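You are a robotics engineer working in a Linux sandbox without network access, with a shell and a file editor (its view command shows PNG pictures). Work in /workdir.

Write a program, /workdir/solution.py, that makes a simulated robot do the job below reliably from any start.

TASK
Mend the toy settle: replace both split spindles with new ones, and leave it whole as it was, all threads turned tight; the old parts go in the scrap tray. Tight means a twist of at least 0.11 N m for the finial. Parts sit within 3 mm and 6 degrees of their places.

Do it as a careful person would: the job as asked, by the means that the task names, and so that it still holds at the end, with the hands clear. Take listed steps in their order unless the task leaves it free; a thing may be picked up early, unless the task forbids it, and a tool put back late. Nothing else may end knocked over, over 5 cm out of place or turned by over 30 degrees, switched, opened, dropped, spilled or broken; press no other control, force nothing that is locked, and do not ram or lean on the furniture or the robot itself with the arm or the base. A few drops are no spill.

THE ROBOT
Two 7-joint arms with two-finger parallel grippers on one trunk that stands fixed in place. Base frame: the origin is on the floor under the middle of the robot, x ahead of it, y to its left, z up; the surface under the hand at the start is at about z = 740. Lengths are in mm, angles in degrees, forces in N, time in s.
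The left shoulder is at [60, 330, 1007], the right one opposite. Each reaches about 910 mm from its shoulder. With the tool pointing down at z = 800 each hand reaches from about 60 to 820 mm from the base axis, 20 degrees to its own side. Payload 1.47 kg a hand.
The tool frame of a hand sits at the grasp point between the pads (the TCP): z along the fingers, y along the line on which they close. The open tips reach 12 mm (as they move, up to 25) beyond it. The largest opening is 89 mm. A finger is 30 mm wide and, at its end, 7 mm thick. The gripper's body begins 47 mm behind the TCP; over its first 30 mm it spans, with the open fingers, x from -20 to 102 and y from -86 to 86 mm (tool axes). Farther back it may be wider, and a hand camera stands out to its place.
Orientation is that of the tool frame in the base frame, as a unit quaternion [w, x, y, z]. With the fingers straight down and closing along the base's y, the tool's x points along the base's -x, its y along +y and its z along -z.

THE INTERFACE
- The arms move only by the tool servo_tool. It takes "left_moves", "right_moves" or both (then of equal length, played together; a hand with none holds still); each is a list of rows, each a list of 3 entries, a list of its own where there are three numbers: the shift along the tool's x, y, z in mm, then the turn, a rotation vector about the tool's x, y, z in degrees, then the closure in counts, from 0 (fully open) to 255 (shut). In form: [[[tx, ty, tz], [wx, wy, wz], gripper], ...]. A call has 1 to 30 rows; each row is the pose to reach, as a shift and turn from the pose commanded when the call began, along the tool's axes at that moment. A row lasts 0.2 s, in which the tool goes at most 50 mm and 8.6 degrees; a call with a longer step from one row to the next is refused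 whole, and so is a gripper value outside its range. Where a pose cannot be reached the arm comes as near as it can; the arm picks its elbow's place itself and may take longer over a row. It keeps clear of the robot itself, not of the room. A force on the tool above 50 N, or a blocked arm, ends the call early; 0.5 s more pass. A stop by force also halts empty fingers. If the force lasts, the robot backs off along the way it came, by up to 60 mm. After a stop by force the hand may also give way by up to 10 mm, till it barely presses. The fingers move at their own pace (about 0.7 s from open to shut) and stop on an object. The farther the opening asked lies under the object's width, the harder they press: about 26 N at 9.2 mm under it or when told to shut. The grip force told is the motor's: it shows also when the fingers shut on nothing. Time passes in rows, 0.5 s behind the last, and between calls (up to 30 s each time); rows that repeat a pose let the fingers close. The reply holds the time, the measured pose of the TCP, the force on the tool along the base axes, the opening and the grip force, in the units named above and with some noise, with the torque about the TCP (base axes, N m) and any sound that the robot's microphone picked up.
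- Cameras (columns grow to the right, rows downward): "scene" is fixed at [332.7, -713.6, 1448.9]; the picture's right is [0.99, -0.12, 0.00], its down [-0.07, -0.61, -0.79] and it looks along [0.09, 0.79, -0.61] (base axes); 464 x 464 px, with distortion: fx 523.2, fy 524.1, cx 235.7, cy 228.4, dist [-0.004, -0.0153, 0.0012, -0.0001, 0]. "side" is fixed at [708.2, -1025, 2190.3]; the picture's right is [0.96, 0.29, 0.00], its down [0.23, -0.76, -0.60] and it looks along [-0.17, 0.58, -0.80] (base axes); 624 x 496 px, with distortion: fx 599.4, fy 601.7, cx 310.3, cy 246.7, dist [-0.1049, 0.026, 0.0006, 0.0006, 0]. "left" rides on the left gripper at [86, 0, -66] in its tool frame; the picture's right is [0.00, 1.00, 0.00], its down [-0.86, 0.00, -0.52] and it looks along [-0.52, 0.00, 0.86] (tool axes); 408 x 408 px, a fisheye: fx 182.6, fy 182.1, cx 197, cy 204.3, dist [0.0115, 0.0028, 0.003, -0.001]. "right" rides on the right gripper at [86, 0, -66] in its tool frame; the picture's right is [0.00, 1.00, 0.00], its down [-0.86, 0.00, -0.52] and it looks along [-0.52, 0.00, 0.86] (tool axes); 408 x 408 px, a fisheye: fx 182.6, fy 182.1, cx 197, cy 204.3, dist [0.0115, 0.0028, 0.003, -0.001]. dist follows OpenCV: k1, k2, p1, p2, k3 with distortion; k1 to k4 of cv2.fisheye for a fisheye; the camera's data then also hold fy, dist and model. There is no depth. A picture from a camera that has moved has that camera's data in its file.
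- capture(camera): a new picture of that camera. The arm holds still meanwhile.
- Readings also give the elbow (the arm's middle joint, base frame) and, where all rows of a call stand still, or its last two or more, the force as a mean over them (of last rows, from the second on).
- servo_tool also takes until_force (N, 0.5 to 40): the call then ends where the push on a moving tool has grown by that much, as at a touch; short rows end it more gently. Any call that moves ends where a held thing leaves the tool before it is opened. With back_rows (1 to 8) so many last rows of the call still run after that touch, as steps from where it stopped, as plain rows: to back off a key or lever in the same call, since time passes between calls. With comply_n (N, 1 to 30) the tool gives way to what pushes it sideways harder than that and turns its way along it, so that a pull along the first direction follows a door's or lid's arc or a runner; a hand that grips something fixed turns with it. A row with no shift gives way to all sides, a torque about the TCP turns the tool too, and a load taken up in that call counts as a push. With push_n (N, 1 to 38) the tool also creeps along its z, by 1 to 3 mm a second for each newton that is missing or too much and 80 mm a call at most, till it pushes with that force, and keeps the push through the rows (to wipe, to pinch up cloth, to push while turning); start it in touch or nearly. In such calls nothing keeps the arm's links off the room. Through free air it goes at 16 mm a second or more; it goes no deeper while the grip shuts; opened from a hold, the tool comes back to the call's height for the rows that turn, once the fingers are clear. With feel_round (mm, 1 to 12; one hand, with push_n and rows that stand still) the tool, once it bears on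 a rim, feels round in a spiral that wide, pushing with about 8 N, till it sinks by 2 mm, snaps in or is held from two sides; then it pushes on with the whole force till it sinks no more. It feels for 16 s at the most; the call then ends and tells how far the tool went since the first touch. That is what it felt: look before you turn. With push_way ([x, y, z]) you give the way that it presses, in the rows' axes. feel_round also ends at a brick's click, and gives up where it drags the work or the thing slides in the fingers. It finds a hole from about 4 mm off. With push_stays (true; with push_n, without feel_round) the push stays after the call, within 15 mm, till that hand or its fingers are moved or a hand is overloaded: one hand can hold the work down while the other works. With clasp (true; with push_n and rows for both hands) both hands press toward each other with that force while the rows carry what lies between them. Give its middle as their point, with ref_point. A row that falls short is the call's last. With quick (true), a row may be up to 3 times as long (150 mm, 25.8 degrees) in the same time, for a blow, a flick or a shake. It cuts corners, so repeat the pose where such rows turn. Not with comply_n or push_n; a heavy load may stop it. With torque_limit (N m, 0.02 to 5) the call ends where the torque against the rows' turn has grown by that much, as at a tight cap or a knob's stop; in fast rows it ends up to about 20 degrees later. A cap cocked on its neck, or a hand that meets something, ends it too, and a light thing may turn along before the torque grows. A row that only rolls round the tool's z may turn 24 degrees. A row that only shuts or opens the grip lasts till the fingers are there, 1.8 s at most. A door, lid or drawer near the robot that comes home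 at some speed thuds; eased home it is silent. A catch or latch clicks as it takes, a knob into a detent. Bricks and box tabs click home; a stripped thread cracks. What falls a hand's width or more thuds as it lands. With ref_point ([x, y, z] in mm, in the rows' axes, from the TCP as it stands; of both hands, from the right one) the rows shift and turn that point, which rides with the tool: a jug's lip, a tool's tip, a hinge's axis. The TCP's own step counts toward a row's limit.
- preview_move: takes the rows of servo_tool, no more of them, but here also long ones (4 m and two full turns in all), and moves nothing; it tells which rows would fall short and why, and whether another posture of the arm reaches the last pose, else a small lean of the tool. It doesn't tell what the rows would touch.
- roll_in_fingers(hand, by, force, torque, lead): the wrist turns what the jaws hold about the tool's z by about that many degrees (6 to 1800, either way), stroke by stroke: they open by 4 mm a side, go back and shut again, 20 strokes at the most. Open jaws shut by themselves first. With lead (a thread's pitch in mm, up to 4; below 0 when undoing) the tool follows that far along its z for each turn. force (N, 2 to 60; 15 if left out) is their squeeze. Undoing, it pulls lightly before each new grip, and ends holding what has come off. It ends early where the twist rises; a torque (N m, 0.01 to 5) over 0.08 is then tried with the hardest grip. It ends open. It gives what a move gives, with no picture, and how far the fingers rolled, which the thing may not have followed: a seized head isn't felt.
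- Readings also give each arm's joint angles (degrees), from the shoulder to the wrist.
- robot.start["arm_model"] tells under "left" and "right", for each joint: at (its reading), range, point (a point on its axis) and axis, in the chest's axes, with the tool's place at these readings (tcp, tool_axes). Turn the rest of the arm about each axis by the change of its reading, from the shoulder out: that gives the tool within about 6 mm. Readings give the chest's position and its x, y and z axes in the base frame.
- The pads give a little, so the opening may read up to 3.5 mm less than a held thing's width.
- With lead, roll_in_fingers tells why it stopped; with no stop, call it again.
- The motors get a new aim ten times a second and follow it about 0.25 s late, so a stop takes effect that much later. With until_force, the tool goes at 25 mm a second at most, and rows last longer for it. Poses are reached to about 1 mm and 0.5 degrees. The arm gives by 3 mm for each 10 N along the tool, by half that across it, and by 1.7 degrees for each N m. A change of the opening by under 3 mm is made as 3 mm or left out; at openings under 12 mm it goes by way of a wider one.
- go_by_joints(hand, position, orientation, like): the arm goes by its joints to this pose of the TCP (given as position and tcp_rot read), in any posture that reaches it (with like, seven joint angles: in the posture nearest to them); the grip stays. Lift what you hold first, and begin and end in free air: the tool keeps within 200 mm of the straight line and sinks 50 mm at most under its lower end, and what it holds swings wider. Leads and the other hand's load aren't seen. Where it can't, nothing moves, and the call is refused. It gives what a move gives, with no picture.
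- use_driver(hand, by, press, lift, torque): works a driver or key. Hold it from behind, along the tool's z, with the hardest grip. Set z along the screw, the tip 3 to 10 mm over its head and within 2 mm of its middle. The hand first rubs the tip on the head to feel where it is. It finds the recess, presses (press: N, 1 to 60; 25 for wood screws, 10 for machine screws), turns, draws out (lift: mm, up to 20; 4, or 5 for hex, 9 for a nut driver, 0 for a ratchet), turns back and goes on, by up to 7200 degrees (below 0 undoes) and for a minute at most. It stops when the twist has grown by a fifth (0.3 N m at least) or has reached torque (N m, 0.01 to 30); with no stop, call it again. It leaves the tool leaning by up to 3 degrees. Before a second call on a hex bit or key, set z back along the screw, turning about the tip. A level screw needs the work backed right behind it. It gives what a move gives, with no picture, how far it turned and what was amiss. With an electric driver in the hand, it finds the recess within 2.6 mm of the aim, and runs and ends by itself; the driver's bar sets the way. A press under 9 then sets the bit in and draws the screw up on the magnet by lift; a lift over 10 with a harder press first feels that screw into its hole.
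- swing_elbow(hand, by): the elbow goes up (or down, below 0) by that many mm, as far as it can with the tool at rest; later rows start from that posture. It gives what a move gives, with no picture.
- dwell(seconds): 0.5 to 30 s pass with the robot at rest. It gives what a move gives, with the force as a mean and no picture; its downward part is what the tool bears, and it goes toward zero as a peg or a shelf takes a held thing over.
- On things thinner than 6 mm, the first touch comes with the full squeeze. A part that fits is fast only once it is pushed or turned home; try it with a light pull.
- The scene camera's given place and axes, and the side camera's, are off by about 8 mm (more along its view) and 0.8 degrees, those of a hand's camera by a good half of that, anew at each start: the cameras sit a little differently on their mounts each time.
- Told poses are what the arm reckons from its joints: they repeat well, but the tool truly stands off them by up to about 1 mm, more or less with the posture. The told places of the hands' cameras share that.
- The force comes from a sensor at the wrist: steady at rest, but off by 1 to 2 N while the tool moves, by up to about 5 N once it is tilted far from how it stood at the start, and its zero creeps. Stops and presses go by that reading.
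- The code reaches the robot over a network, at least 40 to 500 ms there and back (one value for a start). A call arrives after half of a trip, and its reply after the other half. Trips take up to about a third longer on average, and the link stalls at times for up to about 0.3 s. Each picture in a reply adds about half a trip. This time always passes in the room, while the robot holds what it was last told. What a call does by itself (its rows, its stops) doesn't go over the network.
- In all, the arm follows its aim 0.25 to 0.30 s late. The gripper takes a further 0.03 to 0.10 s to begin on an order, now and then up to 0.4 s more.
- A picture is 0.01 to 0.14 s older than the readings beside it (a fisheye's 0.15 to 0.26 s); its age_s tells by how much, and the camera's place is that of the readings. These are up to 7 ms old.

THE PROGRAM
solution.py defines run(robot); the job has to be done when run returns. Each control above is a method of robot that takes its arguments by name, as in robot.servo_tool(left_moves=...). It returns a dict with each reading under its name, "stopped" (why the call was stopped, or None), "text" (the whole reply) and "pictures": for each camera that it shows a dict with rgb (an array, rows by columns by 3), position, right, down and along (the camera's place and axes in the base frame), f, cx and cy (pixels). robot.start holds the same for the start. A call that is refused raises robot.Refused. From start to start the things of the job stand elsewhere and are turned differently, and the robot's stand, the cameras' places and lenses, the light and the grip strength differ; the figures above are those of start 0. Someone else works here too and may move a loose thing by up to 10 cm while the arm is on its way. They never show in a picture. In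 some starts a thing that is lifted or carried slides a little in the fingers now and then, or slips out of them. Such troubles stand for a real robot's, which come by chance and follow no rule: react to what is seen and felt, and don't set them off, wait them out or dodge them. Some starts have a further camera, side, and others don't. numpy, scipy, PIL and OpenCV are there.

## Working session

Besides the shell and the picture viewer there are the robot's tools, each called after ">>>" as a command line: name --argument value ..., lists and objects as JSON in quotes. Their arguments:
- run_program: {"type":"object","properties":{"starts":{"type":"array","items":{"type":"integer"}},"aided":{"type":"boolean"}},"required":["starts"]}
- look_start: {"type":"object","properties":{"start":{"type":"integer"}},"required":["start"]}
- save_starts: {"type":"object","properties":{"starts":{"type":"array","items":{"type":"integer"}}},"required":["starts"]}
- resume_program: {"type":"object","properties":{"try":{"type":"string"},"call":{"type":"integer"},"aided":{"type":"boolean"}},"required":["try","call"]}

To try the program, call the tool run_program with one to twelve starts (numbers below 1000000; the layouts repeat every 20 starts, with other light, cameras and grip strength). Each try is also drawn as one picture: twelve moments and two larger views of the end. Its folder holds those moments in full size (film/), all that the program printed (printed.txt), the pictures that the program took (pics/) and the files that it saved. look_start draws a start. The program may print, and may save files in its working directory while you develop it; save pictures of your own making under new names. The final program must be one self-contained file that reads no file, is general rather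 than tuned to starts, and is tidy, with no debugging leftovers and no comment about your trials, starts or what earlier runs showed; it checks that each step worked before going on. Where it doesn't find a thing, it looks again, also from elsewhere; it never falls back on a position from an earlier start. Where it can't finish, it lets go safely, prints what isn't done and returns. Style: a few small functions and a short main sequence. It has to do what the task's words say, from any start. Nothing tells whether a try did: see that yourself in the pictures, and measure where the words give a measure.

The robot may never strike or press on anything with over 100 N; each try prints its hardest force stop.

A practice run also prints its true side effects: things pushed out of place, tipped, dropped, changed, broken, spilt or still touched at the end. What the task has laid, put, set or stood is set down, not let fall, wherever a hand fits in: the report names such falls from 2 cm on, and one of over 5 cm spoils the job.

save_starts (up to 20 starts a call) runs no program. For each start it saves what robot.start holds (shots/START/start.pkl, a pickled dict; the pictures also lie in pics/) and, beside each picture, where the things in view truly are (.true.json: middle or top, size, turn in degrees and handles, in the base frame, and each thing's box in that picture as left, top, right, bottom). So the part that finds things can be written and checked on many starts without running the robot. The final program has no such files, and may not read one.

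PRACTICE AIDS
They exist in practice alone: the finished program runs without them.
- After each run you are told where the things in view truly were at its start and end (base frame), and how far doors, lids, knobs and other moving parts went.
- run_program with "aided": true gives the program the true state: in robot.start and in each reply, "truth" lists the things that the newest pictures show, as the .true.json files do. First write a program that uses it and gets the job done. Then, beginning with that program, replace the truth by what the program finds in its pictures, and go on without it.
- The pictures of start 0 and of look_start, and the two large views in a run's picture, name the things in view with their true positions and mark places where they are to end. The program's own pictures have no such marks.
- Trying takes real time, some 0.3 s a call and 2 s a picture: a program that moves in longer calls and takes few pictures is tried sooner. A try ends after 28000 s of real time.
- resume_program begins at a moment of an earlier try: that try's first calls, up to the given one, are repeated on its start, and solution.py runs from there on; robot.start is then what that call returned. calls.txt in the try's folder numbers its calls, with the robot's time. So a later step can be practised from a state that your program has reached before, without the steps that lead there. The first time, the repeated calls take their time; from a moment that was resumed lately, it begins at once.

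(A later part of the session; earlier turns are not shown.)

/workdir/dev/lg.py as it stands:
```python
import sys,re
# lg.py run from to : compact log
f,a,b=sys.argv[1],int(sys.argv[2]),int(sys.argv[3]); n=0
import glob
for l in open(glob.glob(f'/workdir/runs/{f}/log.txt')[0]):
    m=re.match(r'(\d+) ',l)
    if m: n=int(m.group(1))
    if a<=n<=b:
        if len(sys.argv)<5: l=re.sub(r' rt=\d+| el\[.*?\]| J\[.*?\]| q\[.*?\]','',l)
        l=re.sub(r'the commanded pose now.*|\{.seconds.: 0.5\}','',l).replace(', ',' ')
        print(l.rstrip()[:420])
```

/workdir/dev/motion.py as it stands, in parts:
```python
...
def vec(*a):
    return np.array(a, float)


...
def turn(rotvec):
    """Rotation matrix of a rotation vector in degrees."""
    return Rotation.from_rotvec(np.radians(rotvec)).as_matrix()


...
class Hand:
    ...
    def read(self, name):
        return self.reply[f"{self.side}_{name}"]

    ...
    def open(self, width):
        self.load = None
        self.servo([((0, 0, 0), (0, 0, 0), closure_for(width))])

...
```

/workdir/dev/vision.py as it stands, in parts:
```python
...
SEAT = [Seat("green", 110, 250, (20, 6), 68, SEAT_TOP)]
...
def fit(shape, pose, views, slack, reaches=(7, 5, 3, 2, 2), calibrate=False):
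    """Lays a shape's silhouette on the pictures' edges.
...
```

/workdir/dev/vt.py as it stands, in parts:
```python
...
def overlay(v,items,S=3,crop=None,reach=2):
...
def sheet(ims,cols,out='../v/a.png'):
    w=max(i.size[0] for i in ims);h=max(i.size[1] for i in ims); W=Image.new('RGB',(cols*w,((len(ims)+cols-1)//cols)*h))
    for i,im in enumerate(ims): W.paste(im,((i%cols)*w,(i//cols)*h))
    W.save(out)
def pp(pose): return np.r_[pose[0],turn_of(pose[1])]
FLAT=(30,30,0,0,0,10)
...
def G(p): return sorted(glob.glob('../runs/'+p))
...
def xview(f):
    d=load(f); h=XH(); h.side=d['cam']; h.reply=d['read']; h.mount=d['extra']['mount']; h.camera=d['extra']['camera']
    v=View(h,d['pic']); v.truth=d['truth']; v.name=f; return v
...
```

```bash
cd /workdir; python3 dev/lg.py 025_start53 440 540 | cut -c1-200 | awk '/^      T /{n=split($0,a,";"); s=""; for(i=1;i<=n;i++) if (a[i] ~ /finial|toy/) s=s a[i]; if (s!="") print "      " s; next} {print}' | cut -c1-150 | head -150
```

```text
440 servo  t=810.2 l [381.4 46.7 1001.6] F[-0.1 -0.4 0.0] T[0.07 -0.01 0.0] w24.4/25.3
            T finial [381 47 988] 45 0
441 servo  t=812.1 l [449.3 34.0 1001.9] F[0.1 -0.2 -0.3] T[0.03 0.02 0.0] w24.4/24.7
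            T finial [449 35 989] 45 0
442 dwell  t=813.4 l [449.0 34.0 1002.0] F[-0.2 -0.2 -0.1] T[0.03 -0.02 0.0] w24.4/25.3
            T finial [449 34 989] 45 0
443 capture left snap_069_put_on_finial.hover.find
      fit seen_in SETTLE [409.8 139.6 740.0] [0.0 0.0 1.8] 0.56
      fit seen_in SETTLE [428.2 140.0 740.0] [-0.0 0.0 1.1] 0.20
444 dwell  t=815.4 l [449.0 34.0 1002.0] F[-0.2 -0.2 0.0] T[0.03 -0.03 0.0] w24.4/25.2
445 servo {'until_force': 5} t=816.9 l [453.6 34.3 986.6] F[-0.3 -0.2 0.0] T[0.03 -0.05 0.0] w24.4/24.6
            T finial [453 35 974] 45 0
446 servo {'until_force': 3.0} t=821.4 l [453.5 33.9 972.3] F[0.1 -0.3 0.5] T[0.05 0.02 0.0] w24.4/24.9 stopped in row 18 (left hand): the force on th
            T finial [453 34 959] 45 0
447 servo  t=822.7 l [453.2 34.0 975.5] F[-0.1 -0.4 -0.1] T[0.06 -0.01 0.0] w24.4/24.6
            T finial [453 35 962] 45 0
448 servo  t=824.1 l [448.7 32.7 975.1] F[0.1 -0.4 -0.1] T[0.06 0.02 0.0] w24.4/24.6
            T finial [448 33 959] 47 0
449 servo {'until_force': 3.0} t=826.2 l [448.9 32.4 972.0] F[0.2 -0.7 0.3] T[0.05 -0.01 -0.01] w24.4/24.8 stopped in row 7 (left hand): the force on 
       finial [376 231 844] 102 0 finial [449 33 956] 47 0
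450 servo {'push_n': 7} t=827.7 l [449.0 32.3 971.9] F[-1.5 -0.4 7.7] T[0.0 0.11 0.02] w24.4/25.1
451 servo  t=829.1 l [448.9 32.3 971.9] F[0.8 -2.8 1.6] T[-0.07 -0.01 0.01] w24.4/24.4
452 servo  t=830.4 l [449.1 33.1 974.1] F[-0.9 0.0 0.0] T[0.03 0.0 0.0] w24.4/24.8
       finial [376 232 844] 101 
453 servo  t=831.8 l [451.0 33.3 975.3] F[-0.1 -0.3 -0.2] T[0.06 0.0 0.0] w24.4/25.1
            T finial [451 34 959] 47 0
454 servo {'until_force': 3.0} t=833.3 l [450.8 33.2 975.1] F[-0.1 -0.2 0.3] T[0.04 0.01 -0.01] w24.4/25.2 stopped in row 4 (left hand): the force on 
455 servo {'push_n': 7} t=834.8 l [451.4 32.9 975.0] F[-1.7 1.5 6.8] T[0.11 0.06 -0.01] w24.4/24.4
       finial [451 33 959] 47 0
456 servo  t=836.3 l [451.3 32.6 974.8] F[-1.6 1.2 6.3] T[0.08 0.05 -0.01] w24.4/25.2
       finial [376 232 844] 102 0
457 servo  t=837.6 l [451.0 32.7 974.8] F[0.9 -1.7 5.4] T[0.02 0.0 0.0] w24.4/25.0
       toy se [410 141 841] -89 0
458 servo {'until_force': 3.0} t=839.1 l [450.8 33.8 975.1] F[0.0 -0.3 0.2] T[0.02 0.02 0.0] w24.4/24.7 stopped in row 4 (left hand): the force on the
            T finial [451 34 959] 47 0
459 servo {'push_n': 7} t=840.6 l [449.9 34.0 975.0] F[-0.3 0.0 7.3] T[0.04 0.0 -0.01] w24.4/24.5
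            T finial [450 35 959] 47 0
460 servo  t=842.0 l [450.1 34.0 975.0] F[-0.8 -0.4 6.4] T[0.02 0.04 0.0] w24.4/24.9
461 servo  t=843.4 l [449.8 34.1 975.0] F[2.1 -0.5 5.4] T[0.02 -0.06 0.01] w24.4/25.0
462 servo {'until_force': 3.0} t=844.9 l [448.5 34.9 975.0] F[-0.2 0.0 0.2] T[-0.01 -0.04 0.0] w24.4/25.0 stopped in row 4 (left hand): the force on t
            T finial [448 36 959] 47 0
463 servo {'push_n': 7} t=846.4 l [448.7 34.6 974.9] F[-0.8 1.5 6.6] T[0.06 0.02 -0.01] w24.4/24.8
            T finial [448 35 959] 47 0
464 servo  t=847.8 l [447.9 33.7 972.2] F[0.4 -2.2 2.2] T[0.01 0.01 0.01] w24.4/25.2
       finial [376 232 844] 101 0 finial [448 34 956] 47 0
465 servo  t=849.2 l [448.1 35.2 973.8] F[-0.2 -2.1 -0.7] T[-0.02 -0.03 -0.01] w24.4/25.3
       finial [375 233 844] 102 
466 servo  t=850.5 l [447.4 33.9 975.0] F[0.0 -0.1 0.1] T[0.06 -0.01 -0.01] w24.4/24.9
       finial [375 234 844] 102 0 finial [447 35 959] 47 0 toy se [410 143 841] -89 0
467 servo {'until_force': 3.0} t=852.0 l [447.8 34.1 974.5] F[0.1 0.3 0.4] T[0.06 -0.02 -0.01] w24.4/24.7 stopped in row 4 (left hand): the force on t
            T finial [448 35 958] 47 0
468 servo {'push_n': 7} t=853.6 l [448.4 34.1 971.6] F[0.4 1.3 5.3] T[0.11 0.02 0.0] w24.4/25.3
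       finial [376 233 844] 101 0 finial [448 35 956] 47 0 toy se [410 142 841] -89 0
469 servo  t=855.0 l [447.6 34.4 971.8] F[1.8 0.6 0.3] T[0.09 -0.02 -0.01] w24.4/25.1
       finial [447 35 956] 47 0
470 servo  t=856.3 l [448.3 33.2 975.7] F[0.0 -0.5 -0.3] T[0.07 0.0 -0.01] w24.4/25.0
       finial [448 34 960] 47 0
471 servo  t=857.7 l [447.7 30.9 975.5] F[-0.1 -0.2 -0.1] T[0.03 0.0 -0.01] w24.4/24.7
            T finial [448 31 960] 47 0
472 servo {'until_force': 3.0} t=859.2 l [448.2 30.8 974.8] F[0.1 -0.3 0.5] T[0.04 0.01 0.0] w24.4/24.3 stopped in row 4 (left hand): the force on the
            T finial [448 31 959] 47 0
473 servo {'push_n': 7} t=860.8 l [448.3 30.6 974.7] F[-1.3 0.5 6.5] T[0.03 0.05 0.0] w24.4/25.1
            T toy se [410 142 842] -89 0
474 servo  t=862.1 l [448.4 30.6 974.7] F[-0.7 0.3 6.1] T[0.03 0.06 0.0] w24.4/25.2
            T toy se [410 142 841] -89 0
475 servo  t=863.5 l [449.3 30.6 974.8] F[-1.5 -0.2 6.2] T[0.01 0.06 0.0] w24.4/25.1
       finial [449 31 959] 47 0 toy se [410 142 842] -89 0
476 servo {'until_force': 3.0} t=865.1 l [450.7 30.6 974.7] F[0.1 -0.4 0.2] T[0.02 0.02 -0.01] w24.4/25.0 stopped in row 4 (left hand): the force on t
       finial [450 31 959] 47 0 toy se [410 142 841] -89 0
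477 servo {'push_n': 7} t=866.7 l [450.4 31.1 974.7] F[-1.7 1.5 7.8] T[0.09 0.06 -0.01] w24.4/24.7
       finial [450 32 959] 47 0 toy se [410 142 842] -89 0
478 servo  t=868.0 l [450.2 31.0 974.6] F[-1.1 -0.3 5.8] T[0.06 0.1 0.0] w24.4/25.1
479 servo  t=869.4 l [451.3 31.2 974.8] F[-1.5 -2.4 5.5] T[0.0 0.06 0.0] w24.4/24.8
       finial [451 32 959] 47 0
480 servo {'until_force': 3.0} t=870.9 l [451.8 32.4 974.6] F[-0.1 -0.5 0.4] T[0.04 0.01 -0.01] w24.4/24.7 stopped in row 4 (left hand): the force on 
       finial [452 33 959] 47 0
481 servo {'push_n': 7} t=872.4 l [452.5 32.8 974.7] F[-1.6 1.3 7.7] T[0.08 0.09 -0.01] w24.4/24.7
       toy se [410 142 842] -89 
482 servo  t=873.8 l [452.1 32.8 974.7] F[-0.4 -0.5 5.8] T[0.08 0.03 0.0] w24.4/25.1
       toy se [409 142 841] -89 0
483 servo  t=875.2 l [452.1 32.9 974.7] F[-0.2 -2.1 5.5] T[0.01 0.03 0.01] w24.4/25.1
       finial [452 34 959] 47 0
484 servo {'until_force': 3.0} t=876.7 l [452.2 33.9 974.7] F[0.0 -0.6 0.2] T[0.05 0.01 0.0] w24.4/24.7 stopped in row 4 (left hand): the force on the
            T finial [452 35 959] 47 0
485 servo {'push_n': 7} t=878.2 l [452.4 34.2 974.6] F[-1.5 -0.3 7.7] T[0.03 0.06 0.0] w24.4/24.8
       toy se [410 142 842] -89 0
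486 servo  t=879.6 l [452.3 34.3 974.6] F[0.5 -0.6 5.7] T[0.03 0.03 0.0] w24.4/25.4
            T toy se [409 142 841] -89 0
487 servo  t=881.1 l [450.9 35.3 974.7] F[0.6 -1.5 5.1] T[0.03 0.03 0.01] w24.4/25.2
            T finial [451 36 959] 47 0
488 servo {'until_force': 3.0} t=882.6 l [450.5 36.3 974.8] F[0.1 -0.3 0.1] T[0.01 0.02 0.0] w24.4/25.3 stopped in row 4 (left hand): the force on the
            T finial [450 37 959] 47 0
489 servo {'push_n': 7} t=884.2 l [450.3 36.3 974.7] F[-0.3 0.2 7.3] T[0.06 0.05 0.0] w24.4/24.5
490 servo  t=885.7 l [450.9 36.1 974.7] F[-1.2 0.7 7.1] T[0.1 0.11 -0.01] w24.4/24.5
       finial [451 37 959] 47 0 toy se [410 142 842] -89 0
491 servo  t=887.0 l [450.3 36.1 974.7] F[2.3 -0.4 4.9] T[0.05 -0.05 0.0] w24.4/25.0
       finial [450 37 959] 47 0 toy se [409 142 841] -89 0
492 servo {'until_force': 3.0} t=888.5 l [448.9 35.8 974.6] F[0.2 -0.1 -0.1] T[0.04 0.01 -0.01] w24.4/25.8 stopped in row 4 (left hand): the force on 
            T finial [449 36 959] 47 0
493 servo {'push_n': 7} t=890.0 l [449.1 35.9 974.5] F[-1.5 1.4 7.9] T[0.09 0.09 -0.01] w24.4/24.7
       finial [449 37 959] 47 0
494 servo  t=891.4 l [448.8 35.9 974.5] F[0.2 -0.1 5.6] T[0.03 0.06 -0.01] w24.4/25.1
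       finial [449 36 959] 47 0 toy se [409 142 841] -89 0
495 servo  t=892.8 l [448.4 36.0 974.5] F[1.7 -0.3 3.9] T[0.02 -0.03 0.0] w24.4/25.3
            T finial [448 37 959] 47 0
496 servo {'until_force': 3.0} t=894.2 l [447.1 35.8 974.7] F[0.3 -0.3 0.3] T[0.06 0.0 0.0] w24.4/24.8 stopped in row 3 (left hand): the force on the 
            T finial [447 36 959] 47 0
497 servo {'push_n': 7} t=895.7 l [446.8 35.3 971.8] F[-0.4 -1.0 6.2] T[0.08 0.06 0.0] w24.4/24.5
       finial [375 234 844] 101 0 finial [447 36 956] 47 0 toy se [409 143 841] -89 0
498 servo  t=897.1 l [446.5 35.5 971.8] F[0.9 -2.9 0.0] T[0.01 -0.02 0.0] w24.4/25.4
499 servo  t=898.4 l [447.4 36.7 974.6] F[0.1 -0.2 -0.1] T[0.03 0.01 -0.01] w24.4/24.9
       finial [375 235 844] 101 0 finial [447 37 959] 47 0
500 servo  t=899.8 l [446.7 34.9 975.4] F[0.0 0.0 -0.2] T[0.0 0.0 -0.01] w24.4/25.0
            T finial [446 36 960] 47 0
501 servo {'until_force': 3.0} t=901.5 l [446.3 34.9 973.9] F[0.0 0.3 0.2] T[0.03 0.0 -0.01] w24.4/24.6 stopped in row 5 (left hand): the force on the
            T finial [446 35 958] 47 0
502 servo {'push_n': 7} t=903.0 l [446.5 35.0 971.6] F[0.2 1.2 5.0] T[0.09 0.02 -0.01] w24.4/25.2
       finial [446 36 956] 47 0
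503 servo  t=904.4 l [446.3 34.9 971.6] F[0.5 1.6 0.5] T[0.09 0.03 -0.01] w24.4/24.4
504 servo  t=905.8 l [446.4 34.1 976.0] F[0.2 -0.1 -0.4] T[0.01 0.03 -0.01] w24.4/25.3
       finial [375 234 844] 101 0 finial [446 35 961] 47 0 toy se [409 143 841] -89 0
505 servo  t=907.1 l [445.9 33.1 974.7] F[0.0 -0.1 -0.2] T[0.02 0.01 -0.01] w24.4/24.6
            T finial [446 34 959] 47 0
506 servo {'until_force': 3.0} t=908.7 l [445.3 33.1 974.5] F[0.0 -0.1 0.1] T[0.02 0.0 0.0] w24.4/24.6 stopped in row 4 (left hand): the force on the 
            T finial [445 34 959] 47 0
507 servo {'push_n': 7} t=910.2 l [446.2 32.7 974.4] F[-1.5 1.4 7.9] T[0.11 0.06 0.0] w24.4/25.4
       finial [376 234 844] 101 0 finial [446 33 959] 47 0
508 servo  t=911.6 l [445.8 32.5 974.4] F[-1.2 1.5 6.4] T[0.09 0.06 0.0] w24.4/24.9
       finial [375 234 844] 101 0
509 servo  t=913.0 l [446.2 31.7 974.4] F[-1.2 2.0 5.1] T[0.12 0.06 0.01] w24.4/25.1
            T finial [446 32 959] 47 0
510 servo {'until_force': 3.0} t=914.4 l [446.2 31.5 974.4] F[0.0 -0.2 0.3] T[0.02 0.05 0.0] w24.4/24.6 stopped in row 4 (left hand): the force on the
            T toy se [409 143 841] -89 0
511 servo {'push_n': 7} t=916.0 l [446.1 31.3 974.3] F[-0.4 1.4 7.8] T[0.11 0.05 0.0] w24.4/24.2
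512 servo  t=917.4 l [446.5 31.0 974.4] F[0.0 1.1 6.2] T[0.08 0.03 0.0] w24.4/25.0
513 servo  t=918.7 l [447.0 30.4 974.2] F[-1.3 1.8 5.4] T[0.11 0.08 0.0] w24.4/24.5
       finial [447 31 959] 47 0 toy se [409 143 842] -89 0
514 servo {'until_force': 3.0} t=920.2 l [447.0 30.2 974.3] F[-0.2 -0.4 0.5] T[0.04 0.03 0.0] w24.4/25.0 stopped in row 4 (left hand): the force on th
       toy se [409 143 841] -89 0
515 servo {'push_n': 7} t=921.8 l [447.3 30.0 974.2] F[-1.3 1.5 7.7] T[0.12 0.05 0.01] w24.4/24.6
       toy se [409 143 842] -89 0
516 servo  t=923.1 l [447.4 29.9 974.4] F[0.3 0.7 4.6] T[0.07 0.05 0.0] w24.4/24.5
            T finial [447 30 959] 47 0 toy se [409 143 841] -89 0
517 servo  t=924.5 l [449.0 29.6 974.4] F[-1.4 1.6 5.6] T[0.12 0.06 0.01] w24.4/24.9
       finial [376 234 845] 101 
518 servo {'until_force': 3.0} t=926.1 l [448.9 29.4 974.4] F[0.1 -0.4 0.3] T[0.01 -0.01 0.0] w24.4/24.6 stopped in row 5 (left hand): the force on th
       finial [375 234 844] 101 
519 servo {'push_n': 7} t=927.7 l [449.1 29.2 974.2] F[-1.5 1.0 7.6] T[0.13 0.06 0.0] w24.4/25.1
       toy se [409 143 842] -89 0
520 servo  t=929.0 l [449.3 28.8 974.3] F[0.1 0.9 6.1] T[0.11 0.04 -0.01] w24.4/24.5
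```

```bash
cd /workdir; for f in runs/025_start*/log.txt runs/021_start*/log.txt; do echo $f; awk '/fit confirm SEAT/{c=$0} /fit see_held_rail/{n++; if (p ~ /fit confirm/) {go=1; k=0}} {p=$0} go&&/^[0-9]+ servo/{k++; if ($0 ~ /w4[0-9]/) go=0; else print}' $f | sed -E 's/ rt=[0-9]+| el\[[^]]*\]| J\[[^]]*\]| q\[[^]]*\]//g; s/ stopped in.*/ STOP/; s/, / /g' | cut -c1-140 | head -8; done 2>&1 | head -120
```

```text
runs/025_start19/log.txt
421 servo {'until_force': 5} t=681.0 l [445.6 42.6 982.1] F[-0.8 0.0 -0.8] T[0.01 -0.12 0.01] w24.1/23.2 
422 servo {'until_force': 4} t=686.3 l [445.9 42.3 941.9] F[-1.1 0.0 0.5] T[0.16 -0.11 0.05] w24.1/22.8 STOP
423 servo {'push_n': 6} t=687.7 l [446.0 42.3 941.9] F[-3.0 1.5 5.5] T[0.1 -0.07 0.01] w24.1/23.1 
runs/025_start20/log.txt
345 servo {'until_force': 5} t=577.9 l [445.8 41.7 982.1] F[-0.4 0.3 -0.6] T[-0.07 -0.08 0.0] w24.0/28.2 
346 servo {'until_force': 4} t=583.1 l [446.3 41.2 941.8] F[-0.5 0.4 0.8] T[-0.08 -0.06 0.03] w24.0/28.2 STOP
347 servo {'push_n': 6} t=584.6 l [446.3 41.1 941.8] F[-0.9 2.3 5.4] T[-0.08 -0.02 -0.04] w24.0/27.5 
runs/025_start28/log.txt
346 servo {'until_force': 5} t=602.0 l [549.1 41.1 981.9] F[0.2 -0.1 -0.8] T[0.01 0.02 0.01] w24.1/28.2 
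347 servo {'until_force': 4} t=607.3 l [549.2 40.8 941.9] F[0.3 -0.3 0.5] T[0.07 0.04 0.03] w24.1/27.6 STOP
348 servo {'push_n': 6} t=608.8 l [549.2 40.8 941.9] F[-1.2 0.8 5.1] T[0.1 0.14 0.02] w24.1/27.9 
runs/025_start34/log.txt
345 servo {'until_force': 5} t=596.0 l [447.2 39.4 981.4] F[0.3 0.0 -0.9] T[-0.02 0.05 0.01] w24.1/21.5 
346 servo {'until_force': 4} t=601.2 l [447.6 39.0 941.5] F[0.3 0.2 0.6] T[0.14 0.11 0.01] w24.1/21.8 STOP
347 servo {'push_n': 6} t=602.7 l [447.7 38.9 941.5] F[-1.4 1.4 5.1] T[0.0 0.16 -0.01] w24.1/22.4 
runs/025_start35/log.txt
345 servo {'until_force': 5} t=569.0 l [445.2 40.1 982.7] F[-0.1 -0.9 -1.5] T[0.13 -0.02 0.0] w24.0/28.1 
346 servo {'until_force': 4} t=574.4 l [446.0 39.8 942.3] F[-0.2 -0.6 0.0] T[0.09 0.0 0.02] w24.0/28.0 STOP
347 servo {'push_n': 6} t=575.8 l [446.0 39.8 942.3] F[-1.3 0.7 5.0] T[0.13 0.09 -0.01] w24.0/27.9 
runs/025_start39/log.txt
344 servo {'until_force': 5} t=575.9 l [446.6 38.8 981.8] F[-0.7 -0.2 -0.7] T[0.04 -0.09 -0.01] w24.0/24.6 head pan tilt: [2.2 54.8]
345 servo {'until_force': 4} t=581.0 l [447.0 38.1 942.2] F[-0.6 -0.4 0.8] T[0.05 -0.08 0.0] w24.0/24.9 head pan tilt: [2.2 54.8] | STOP
346 servo {'push_n': 6} t=582.4 l [447.0 38.0 942.2] F[-1.6 -0.7 5.3] T[0.1 0.03 0.05] w24.0/25.2 head pan tilt: [2.2 54.8]
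runs/025_start5/log.txt
346 servo {'until_force': 5} t=563.0 l [446.8 39.7 982.2] F[-0.7 0.8 -1.0] T[-0.13 -0.08 0.0] w24.2/27.9 
347 servo {'until_force': 4} t=568.3 l [447.4 39.9 942.4] F[-0.9 0.8 0.8] T[0.06 -0.06 0.05] w24.2/27.9 STOP
348 servo {'push_n': 6} t=569.7 l [447.7 39.8 942.3] F[-1.9 2.0 5.6] T[0.04 -0.06 0.03] w24.2/27.5 
runs/025_start50/log.txt
343 servo {'until_force': 5} t=571.9 l [446.3 40.3 983.0] F[0.2 0.3 -1.2] T[-0.04 0.02 0.02] w24.1/22.4 
344 servo {'until_force': 4} t=577.3 l [446.6 40.3 942.4] F[0.0 0.3 0.8] T[0.13 0.05 0.03] w24.1/23.5 STOP
345 servo {'push_n': 6} t=578.7 l [446.6 40.2 942.4] F[-0.1 1.7 5.3] T[0.15 0.07 0.05] w24.1/23.1 
runs/025_start51/log.txt
342 servo {'until_force': 5} t=569.7 l [447.4 140.2 981.2] F[0.1 0.0 -0.9] T[0.02 0.02 0.03] w24.1/26.4 
343 servo {'until_force': 4} t=574.9 l [447.8 140.1 941.8] F[-0.2 0.1 0.2] T[0.03 -0.02 0.02] w24.1/26.0 STOP
344 servo {'push_n': 6} t=576.3 l [448.0 140.1 941.8] F[-2.0 1.4 5.8] T[0.06 0.1 0.02] w24.1/25.8 
runs/025_start52/log.txt
346 servo {'until_force': 5} t=599.2 l [447.8 37.2 982.6] F[0.0 0.1 -1.5] T[-0.02 0.01 -0.01] w24.0/26.4 
347 servo {'until_force': 4} t=604.7 l [448.2 36.7 942.1] F[0.0 0.2 -0.5] T[0.07 0.0 -0.01] w24.0/26.5 STOP
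348 servo {'push_n': 6} t=606.1 l [448.4 36.7 942.1] F[-2.0 1.7 4.7] T[0.11 0.11 -0.02] w24.0/27.4 
runs/025_start53/log.txt
421 servo {'until_force': 5} t=771.1 l [446.1 140.8 982.3] F[-0.1 -0.1 -1.1] T[0.02 -0.01 0.0] w24.1/25.3 
422 servo {'until_force': 4} t=776.5 l [446.6 140.4 942.6] F[-0.4 -0.2 0.4] T[0.18 0.03 0.04] w24.1/24.8 STOP
423 servo {'push_n': 6} t=778.0 l [446.7 140.4 942.6] F[-2.2 0.9 5.6] T[0.17 0.11 0.01] w24.1/25.4 
runs/025_start8/log.txt
344 servo {'until_force': 5} t=570.9 l [549.6 44.6 985.9] F[0.2 -0.2 -0.9] T[0.02 0.04 0.0] w24.0/28.0 
345 servo {'until_force': 4} t=573.1 l [550.0 44.2 974.9] F[0.9 -0.1 -0.1] T[-0.12 0.05 -0.06] w24.0/27.7 STOP
346 servo {'push_n': 6} t=574.5 l [549.6 44.1 970.2] F[0.4 0.3 1.2] T[-0.2 0.04 0.01] w24.0/27.5 
347 servo {'push_n': 5} t=578.5 l [549.9 44.4 969.1] F[-0.6 1.1 3.9] T[-0.16 0.11 -0.01] w24.0/28.2 
348 servo {'until_force': 4} t=579.8 l [550.0 44.4 969.0] F[-0.3 0.7 0.8] T[-0.17 0.07 -0.02] w24.0/27.8 STOP
349 servo {'push_n': 6} t=581.2 l [549.9 44.4 968.9] F[-1.0 1.0 4.7] T[-0.1 0.09 -0.05] w24.0/27.8 
350 servo {'push_n': 5} t=585.3 l [549.9 44.4 968.8] F[-0.6 0.6 3.9] T[-0.13 0.07 -0.05] w24.0/28.2 
351 servo {'until_force': 4} t=586.6 l [549.8 44.4 968.8] F[0.6 -0.3 0.8] T[0.0 0.04 0.0] w24.0/28.1 STOP
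runs/021_start27/log.txt
342 servo {'until_force': 5} t=564.4 l [496.7 39.5 981.6] F[0.0 0.1 -1.0] T[-0.01 -0.02 0.01] w24.0/28.1 
343 servo {'until_force': 4} t=569.6 l [496.9 39.4 941.8] F[-0.3 0.5 -0.4] T[-0.1 -0.04 0.01] w24.0/27.6 STOP
344 servo {'push_n': 6} t=571.1 l [497.2 39.4 941.8] F[-0.4 -0.2 4.8] T[0.08 0.03 0.01] w24.0/27.6 
runs/021_start36/log.txt
343 servo {'until_force': 5} t=596.9 l [445.3 40.9 985.8] F[0.2 0.3 -1.5] T[-0.05 0.04 0.02] w24.0/27.9 
344 servo {'until_force': 4} t=602.2 l [445.8 40.7 945.9] F[0.4 -0.1 0.0] T[0.02 0.06 0.02] w24.0/28.2 STOP
345 servo {'push_n': 6} t=603.7 l [445.8 40.7 945.9] F[-1.2 1.2 5.0] T[0.1 0.18 0.01] w24.0/27.5 
runs/021_start37/log.txt
343 servo {'until_force': 5} t=563.7 l [496.2 138.1 982.6] F[0.1 0.7 -0.9] T[-0.12 0.02 0.01] w24.0/28.2 
344 servo {'until_force': 4} t=569.1 l [496.3 138.5 941.7] F[-0.5 0.6 1.0] T[0.03 0.06 0.07] w24.0/28.2 STOP
345 servo {'push_n': 6} t=570.5 l [496.3 138.6 941.7] F[-0.2 1.6 5.1] T[0.09 0.07 0.15] w24.0/28.0 
runs/021_start39/log.txt
runs/021_start40/log.txt
342 servo {'until_force': 5} t=568.1 l [444.2 39.3 982.5] F[0.7 -0.6 -1.1] T[0.09 0.11 0.01] w24.0/27.4 
343 servo {'until_force': 4} t=573.5 l [445.0 39.1 941.6] F[0.8 -0.7 -0.5] T[-0.01 0.08 0.05] w24.0/28.0 STOP
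344 servo {'push_n': 6} t=574.9 l [445.1 39.1 941.6] F[-1.1 0.8 5.2] T[0.05 0.18 0.0] w24.0/27.8 
runs/021_start43/log.txt
356 servo {'until_force': 5} t=584.1 l [446.4 40.2 982.0] F[-0.4 -0.1 -1.3] T[0.02 -0.06 -0.01] w24.0/28.1 
357 servo {'until_force': 4} t=589.3 l [447.2 40.1 942.1] F[-0.6 -0.1 0.5] T[0.19 -0.06 0.01] w24.0/27.9 STOP
358 servo {'push_n': 6} t=590.7 l [447.3 40.0 942.1] F[-2.1 1.3 5.2] T[0.12 0.04 0.0] w24.0/27.7 
runs/021_start45/log.txt
344 servo {'until_force': 5} t=568.9 l [446.4 39.3 981.1] F[-0.2 -0.4 -0.8] T[0.06 -0.03 0.01] w24.1/27.9 
345 servo {'until_force': 4} t=574.0 l [446.9 39.0 941.3] F[0.0 -0.2 0.7] T[0.14 -0.04 0.01] w24.1/27.9 STOP
346 servo {'push_n': 6} t=575.5 l [447.0 39.0 941.3] F[-1.7 0.9 5.7] T[0.25 0.08 0.01] w24.1/27.6 
runs/021_start46/log.txt
344 servo {'until_force': 5} t=595.9 l [446.5 91.2 982.7] F[0.0 0.3 -1.4] T[-0.05 0.01 0.03] w24.2/28.2 
345 servo {'until_force': 4} t=601.3 l [446.7 90.8 941.7] F[0.1 0.0 0.3] T[0.08 0.05 0.05] w24.2/27.6 STOP
346 servo {'push_n': 6} t=602.9 l [446.8 90.8 941.6] F[-1.8 1.2 5.5] T[0.16 0.13 0.04] w24.2/27.7 
runs/021_start47/log.txt
352 servo {'until_force': 5} t=553.8 l [498.6 43.4 982.0] F[0.3 0.0 -1.8] T[-0.03 0.02 0.0] w24.0/27.5 
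353 servo {'until_force': 4} t=559.1 l [498.1 43.3 941.7] F[0.4 -0.2 -0.1] T[0.05 0.03 0.0] w24.0/27.6 STOP
354 servo {'push_n': 6} t=560.5 l [498.2 43.3 941.7] F[-1.2 1.1 4.8] T[0.12 0.15 0.01] w24.0/27.6 
runs/021_start48/log.txt
340 servo {'until_force': 5} t=620.8 l [546.8 39.5 983.3] F[0.1 -0.6 -1.0] T[0.08 0.03 0.0] w24.0/27.5 
341 servo {'until_force': 4} t=626.2 l [547.1 39.2 942.3] F[-0.2 -0.8 0.2] T[0.25 0.0 0.02] w24.0/28.1 STOP
342 servo {'push_n': 6} t=627.9 l [547.2 39.2 942.3] F[-1.9 0.4 5.8] T[0.31 0.14 0.02] w24.0/27.2 
runs/021_start49/log.txt
342 servo {'until_force': 5} t=551.2 l [448.4 40.9 982.3] F[0.9 0.0 -1.2] T[-0.01 0.13 0.0] w24.1/27.7 
343 servo {'until_force': 4} t=556.1 l [448.3 40.8 946.0] F[1.1 0.0 -0.1] T[-0.14 0.09 0.04] w24.1/28.2 STOP
344 servo {'push_n': 6} t=557.5 l [448.5 40.8 946.0] F[-0.9 1.3 5.7] T[0.2 0.22 0.11] w24.1/27.9 
345 servo {'push_n': 5} t=561.5 l [447.8 40.7 946.0] F[-0.5 1.3 4.6] T[0.01 0.2 0.0] w24.1/28.1 
346 servo {'until_force': 4} t=562.8 l [447.4 40.6 946.0] F[1.1 -0.1 0.3] T[-0.11 0.14 -0.02] w24.1/27.9 STOP
347 servo {'push_n': 6} t=564.2 l [447.6 40.6 946.0] F[-0.9 1.5 5.5] T[0.01 0.22 0.01] w24.1/27.9 
348 servo {'push_n': 5} t=568.2 l [447.8 40.6 946.0] F[-0.3 1.0 4.2] T[0.0 0.22 -0.01] w24.1/28.1 
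349 servo {'until_force': 4} t=569.4 l [447.7 40.6 946.0] F[0.5 0.1 0.4] T[-0.09 0.16 -0.01] w24.1/27.8 STOP
runs/021_start50/log.txt
```

```bash
cd /workdir/dev; cat vt.py; ls ../runs/025_start8/ | head -80 | tr '\n' ' '
```

```text
import pickle,glob,json,time
from PIL import Image, ImageDraw
exec(open('motion.py').read()+open('vision.py').read())
np.set_printoptions(precision=2,suppress=True,linewidth=200)
def load(f): return pickle.load(open(f,'rb'))
class FH:
    def __init__(s,side,start=1):
        s.side=side; s.mount=np.zeros(6); s.reply=load(f'../shots/{start}/start.pkl'); s.camera=compose(inverse(s.pose()),told_frame(s.reply['pictures'][side]))
    read=Hand.read; pose=Hand.pose
def view(f,hands):
    d=load(f); h=hands[d.get('cam','left')]; h.reply=d['read']; v=View(h,d['pic']); v.truth=d['truth']; v.name=f; return v
def overlay(v,items,S=3,crop=None,reach=2):
    im=Image.fromarray(v.picture['rgb']).resize((408*S,408*S),Image.BICUBIC); d=ImageDraw.Draw(im)
    eye=v.frame()[0]
    for shape,(p,A) in items:
        for part in shape:
            pts,n=part.outline(A.T@(eye-p)-part.at)
            if not len(pts): continue
            room=p+(pts+part.at)@A.T; off,found,seen=v.edges(part.paint,room,n@A.T,reach)
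            u,w=v.pixels(room)
            for a,b,o,f in zip(u,w,off,found):
                if abs(a)<1000 and abs(b)<1000:
                    c=(255,0,255) if not f else (0,0,255) if abs(o)<0.35 else (255,0,0) if o>0 else (0,255,255)
                    x,y=(a+.5)*S-.5,(b+.5)*S-.5; d.rectangle([x-.6,y-.6,x+.6,y+.6],fill=c)
    if crop: im=im.crop([c*S for c in crop])
    ImageDraw.Draw(im).text((3,3),getattr(v,'name','')[-34:],fill=(255,255,0))
    return im
def sheet(ims,cols,out='../v/a.png'):
    w=max(i.size[0] for i in ims);h=max(i.size[1] for i in ims); W=Image.new('RGB',(cols*w,((len(ims)+cols-1)//cols)*h))
    for i,im in enumerate(ims): W.paste(im,((i%cols)*w,(i//cols)*h))
    W.save(out)
def pp(pose): return np.r_[pose[0],turn_of(pose[1])]
FLAT=(30,30,0,0,0,10)
def true_settle(T):
    s=[t for t in T if t['name']=='toy settle seat']
    if not s: return None
    P=np.array([t['centre'][:2] for t in T if ('spindle' in t['name'] and 'block' not in t['name'] and abs(t['centre'][2]-867)<1.5 and t['tilt']==0)])
    s=s[0]; yaw=s['yaw']+90; B=turn([0,0,yaw]); c=np.array(s['centre'][:2]+[740.])
    if len(P):
        k=np.round((P-c[:2])@B[:2,1]/36)*36
        c[:2]=np.mean(np.vstack([P-k[:,None]*B[:2,1]-36*B[:2,0],c[:2]]),0)
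    return c,B
def calib(files,H,shape=None,verbose=True):
    V=[view(f,H) for f in files]; pose=true_settle(V[0].truth)
    for i in range(2): pose,sh=fit(shape or SETTLE,pose,V,FLAT,calibrate=True)
    if verbose: print(pp(pose),round(sh,2),V[0].hand.mount)
    return V,pose
def G(p): return sorted(glob.glob('../runs/'+p))
def zoom(v,items,centre,half=30,S=8,**k):
    u,w=v.pixels(np.array([centre],float)); u,w=int(u[0]),int(w[0])
    return overlay(v,items,S=S,crop=(u-half,w-half,u+half,w+half),**k)
def things(v,name): return [t for t in v.truth if t['name']==name]
I3=np.eye(3)
def cal8():
    H={'left':FH('left'),'right':FH('right')}
    for fs in (G('008*/snap_00[1-4]_cal*'),G('008*/snap_00[6-9]_cal*')): calib(fs,H,verbose=False)
    return H
class XH:
    read=Hand.read; pose=Hand.pose
def xview(f):
    d=load(f); h=XH(); h.side=d['cam']; h.reply=d['read']; h.mount=d['extra']['mount']; h.camera=d['extra']['camera']
    v=View(h,d['pic']); v.truth=d['truth']; v.name=f; return v
def tpose(t,dz): return vec(*t['centre'])-[0,0,dz],turn([0,0,t['yaw']+90])
calls.txt film film.png log.txt pics printed.txt snap_000_survey.find.pkl snap_001_survey.attempt.calibrate.pkl snap_002_survey.attempt.calibrate.pkl snap_003_survey.attempt.calibrate.pkl snap_004_survey.attempt.calibrate.pkl snap_005_survey.find.pkl snap_006_survey.attempt.calibrate.pkl snap_007_survey.attempt.calibrate.pkl snap_008_survey.attempt.calibrate.pkl snap_009_survey.attempt.calibrate.pkl snap_010_inspect.hover.find.pkl snap_011_take_both_finials.hover.find.pkl snap_012_attempt.loosen_finials.take_both_finials.pkl snap_013_take_both_finials.hover.find.pkl snap_014_attempt.loosen_finials.take_both_finials.pkl snap_015_take_off_finial.hover.find.pkl snap_016_take_apart.attempt.take_off_finial.pkl snap_017_take_off_finial.hover.find.pkl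 snap_018_attempt.take_off_finial.standing_finial.pkl snap_019_take_off_finial.hover.find.pkl snap_020_take_apart.attempt.take_off_finial.pkl snap_021_take_off_finial.hover.find.pkl snap_022_attempt.take_off_finial.standing_finial.pkl snap_023_take_off_rail.hover.find.pkl snap_024_take_apart.attempt.take_off_rail.pkl snap_025_take_off_rail.park_rail.find.pkl snap_026_pull_spindle.hover.find.pkl snap_027_attempt.scrap_spindle.pull_spindle.pkl snap_028_scrap_spindle.hover.find.pkl snap_029_scrap_spindles.attempt.scrap_spindle.pkl snap_030_scrap_spindle.hover.find.pkl snap_031_pull_spindle.hover.find.pkl snap_032_attempt.scrap_spindle.pull_spindle.pkl snap_033_scrap_spindle.hover.find.pkl snap_034_scrap_spindles.attempt.scrap_spindle.pkl snap_035_scrap_spindle.hover.find.pkl snap_036_fit_spindle.take_new_spindle.find.pkl snap_037_take_new_spindle.hover.find.pkl snap_038_take_new_spindle.hover.find.pkl snap_039_attempt.fit_spindle.take_new_spindle.pkl snap_040_fit_spindle.hover.find.pkl snap_041_fit_spindles.attempt.fit_spindle.pkl snap_042_inspect.hover.find.pkl snap_043_take_new_spindle.hover.find.pkl snap_044_take_new_spindle.hover.find.pkl snap_045_attempt.fit_spindle.take_new_spindle.pkl snap_046_fit_spindle.hover.find.pkl snap_047_fit_spindles.attempt.fit_spindle.pkl snap_048_inspect.hover.find.pkl snap_049_take_rail.hover.find.pkl snap_050_attempt.put_on_rail.take_rail.pkl snap_051_attempt.put_on_rail.take_rail.pkl snap_052_put_together.attempt.put_on_rail.pkl snap_053_put_together.attempt.put_on_rail.pkl snap_054_put_on_rail.hover.find.pkl snap_055_put_on_rail.hover.find.pkl solution.py 
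```

```bash
cd /workdir/dev; cat > c1.py <<'E'
exec(open('vt.py').read())
ims=[]
for r,prior in (('025_start8',(vec(511.2,41.9,740),turn([0,0,.5]))),('025_start28',(vec(513,41,740),turn([0,0,.5])))):
    v=xview(G(r+'/snap_053*')[0])
    for reaches in ((7,5,3,2,2),(3,2,2),(2,2),(14,10,7,5,3,2,2)):
        p,s=fit(SEAT,prior,[v],FLAT,reaches); print(r,reaches,pp(p),round(s,2))
    p,s=fit(SEAT,prior,[v],(2,2,0,0,0,1)); print(r,'tight prior',pp(p),round(s,2))
    ims.append(overlay(v,[(SEAT,prior)],S=2))
sheet(ims,2)
E
python3 c1.py
```

```text
025_start8 (7, 5, 3, 2, 2) [513.3   42.54 740.    -0.     0.     3.06] 0.17
025_start8 (3, 2, 2) [510.61  41.59 740.     0.    -0.     0.77] 0.34
025_start8 (2, 2) [510.61  41.59 740.     0.    -0.     0.77] 0.34
025_start8 (14, 10, 7, 5, 3, 2, 2) [519.85  40.92 740.    -0.    -0.    -0.65] 0.39
025_start8 tight prior [510.61  41.6  740.     0.    -0.     0.76] 0.34
025_start28 (7, 5, 3, 2, 2) [513.25  40.29 740.    -0.    -0.     1.32] 0.39
025_start28 (3, 2, 2) [513.25  40.29 740.    -0.    -0.     1.32] 0.39
025_start28 (2, 2) [513.25  40.29 740.    -0.    -0.     1.32] 0.39
025_start28 (14, 10, 7, 5, 3, 2, 2) [513.25  40.29 740.    -0.    -0.     1.32] 0.39
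025_start28 tight prior [513.24  40.3  740.     0.    -0.     1.3 ] 0.39
```

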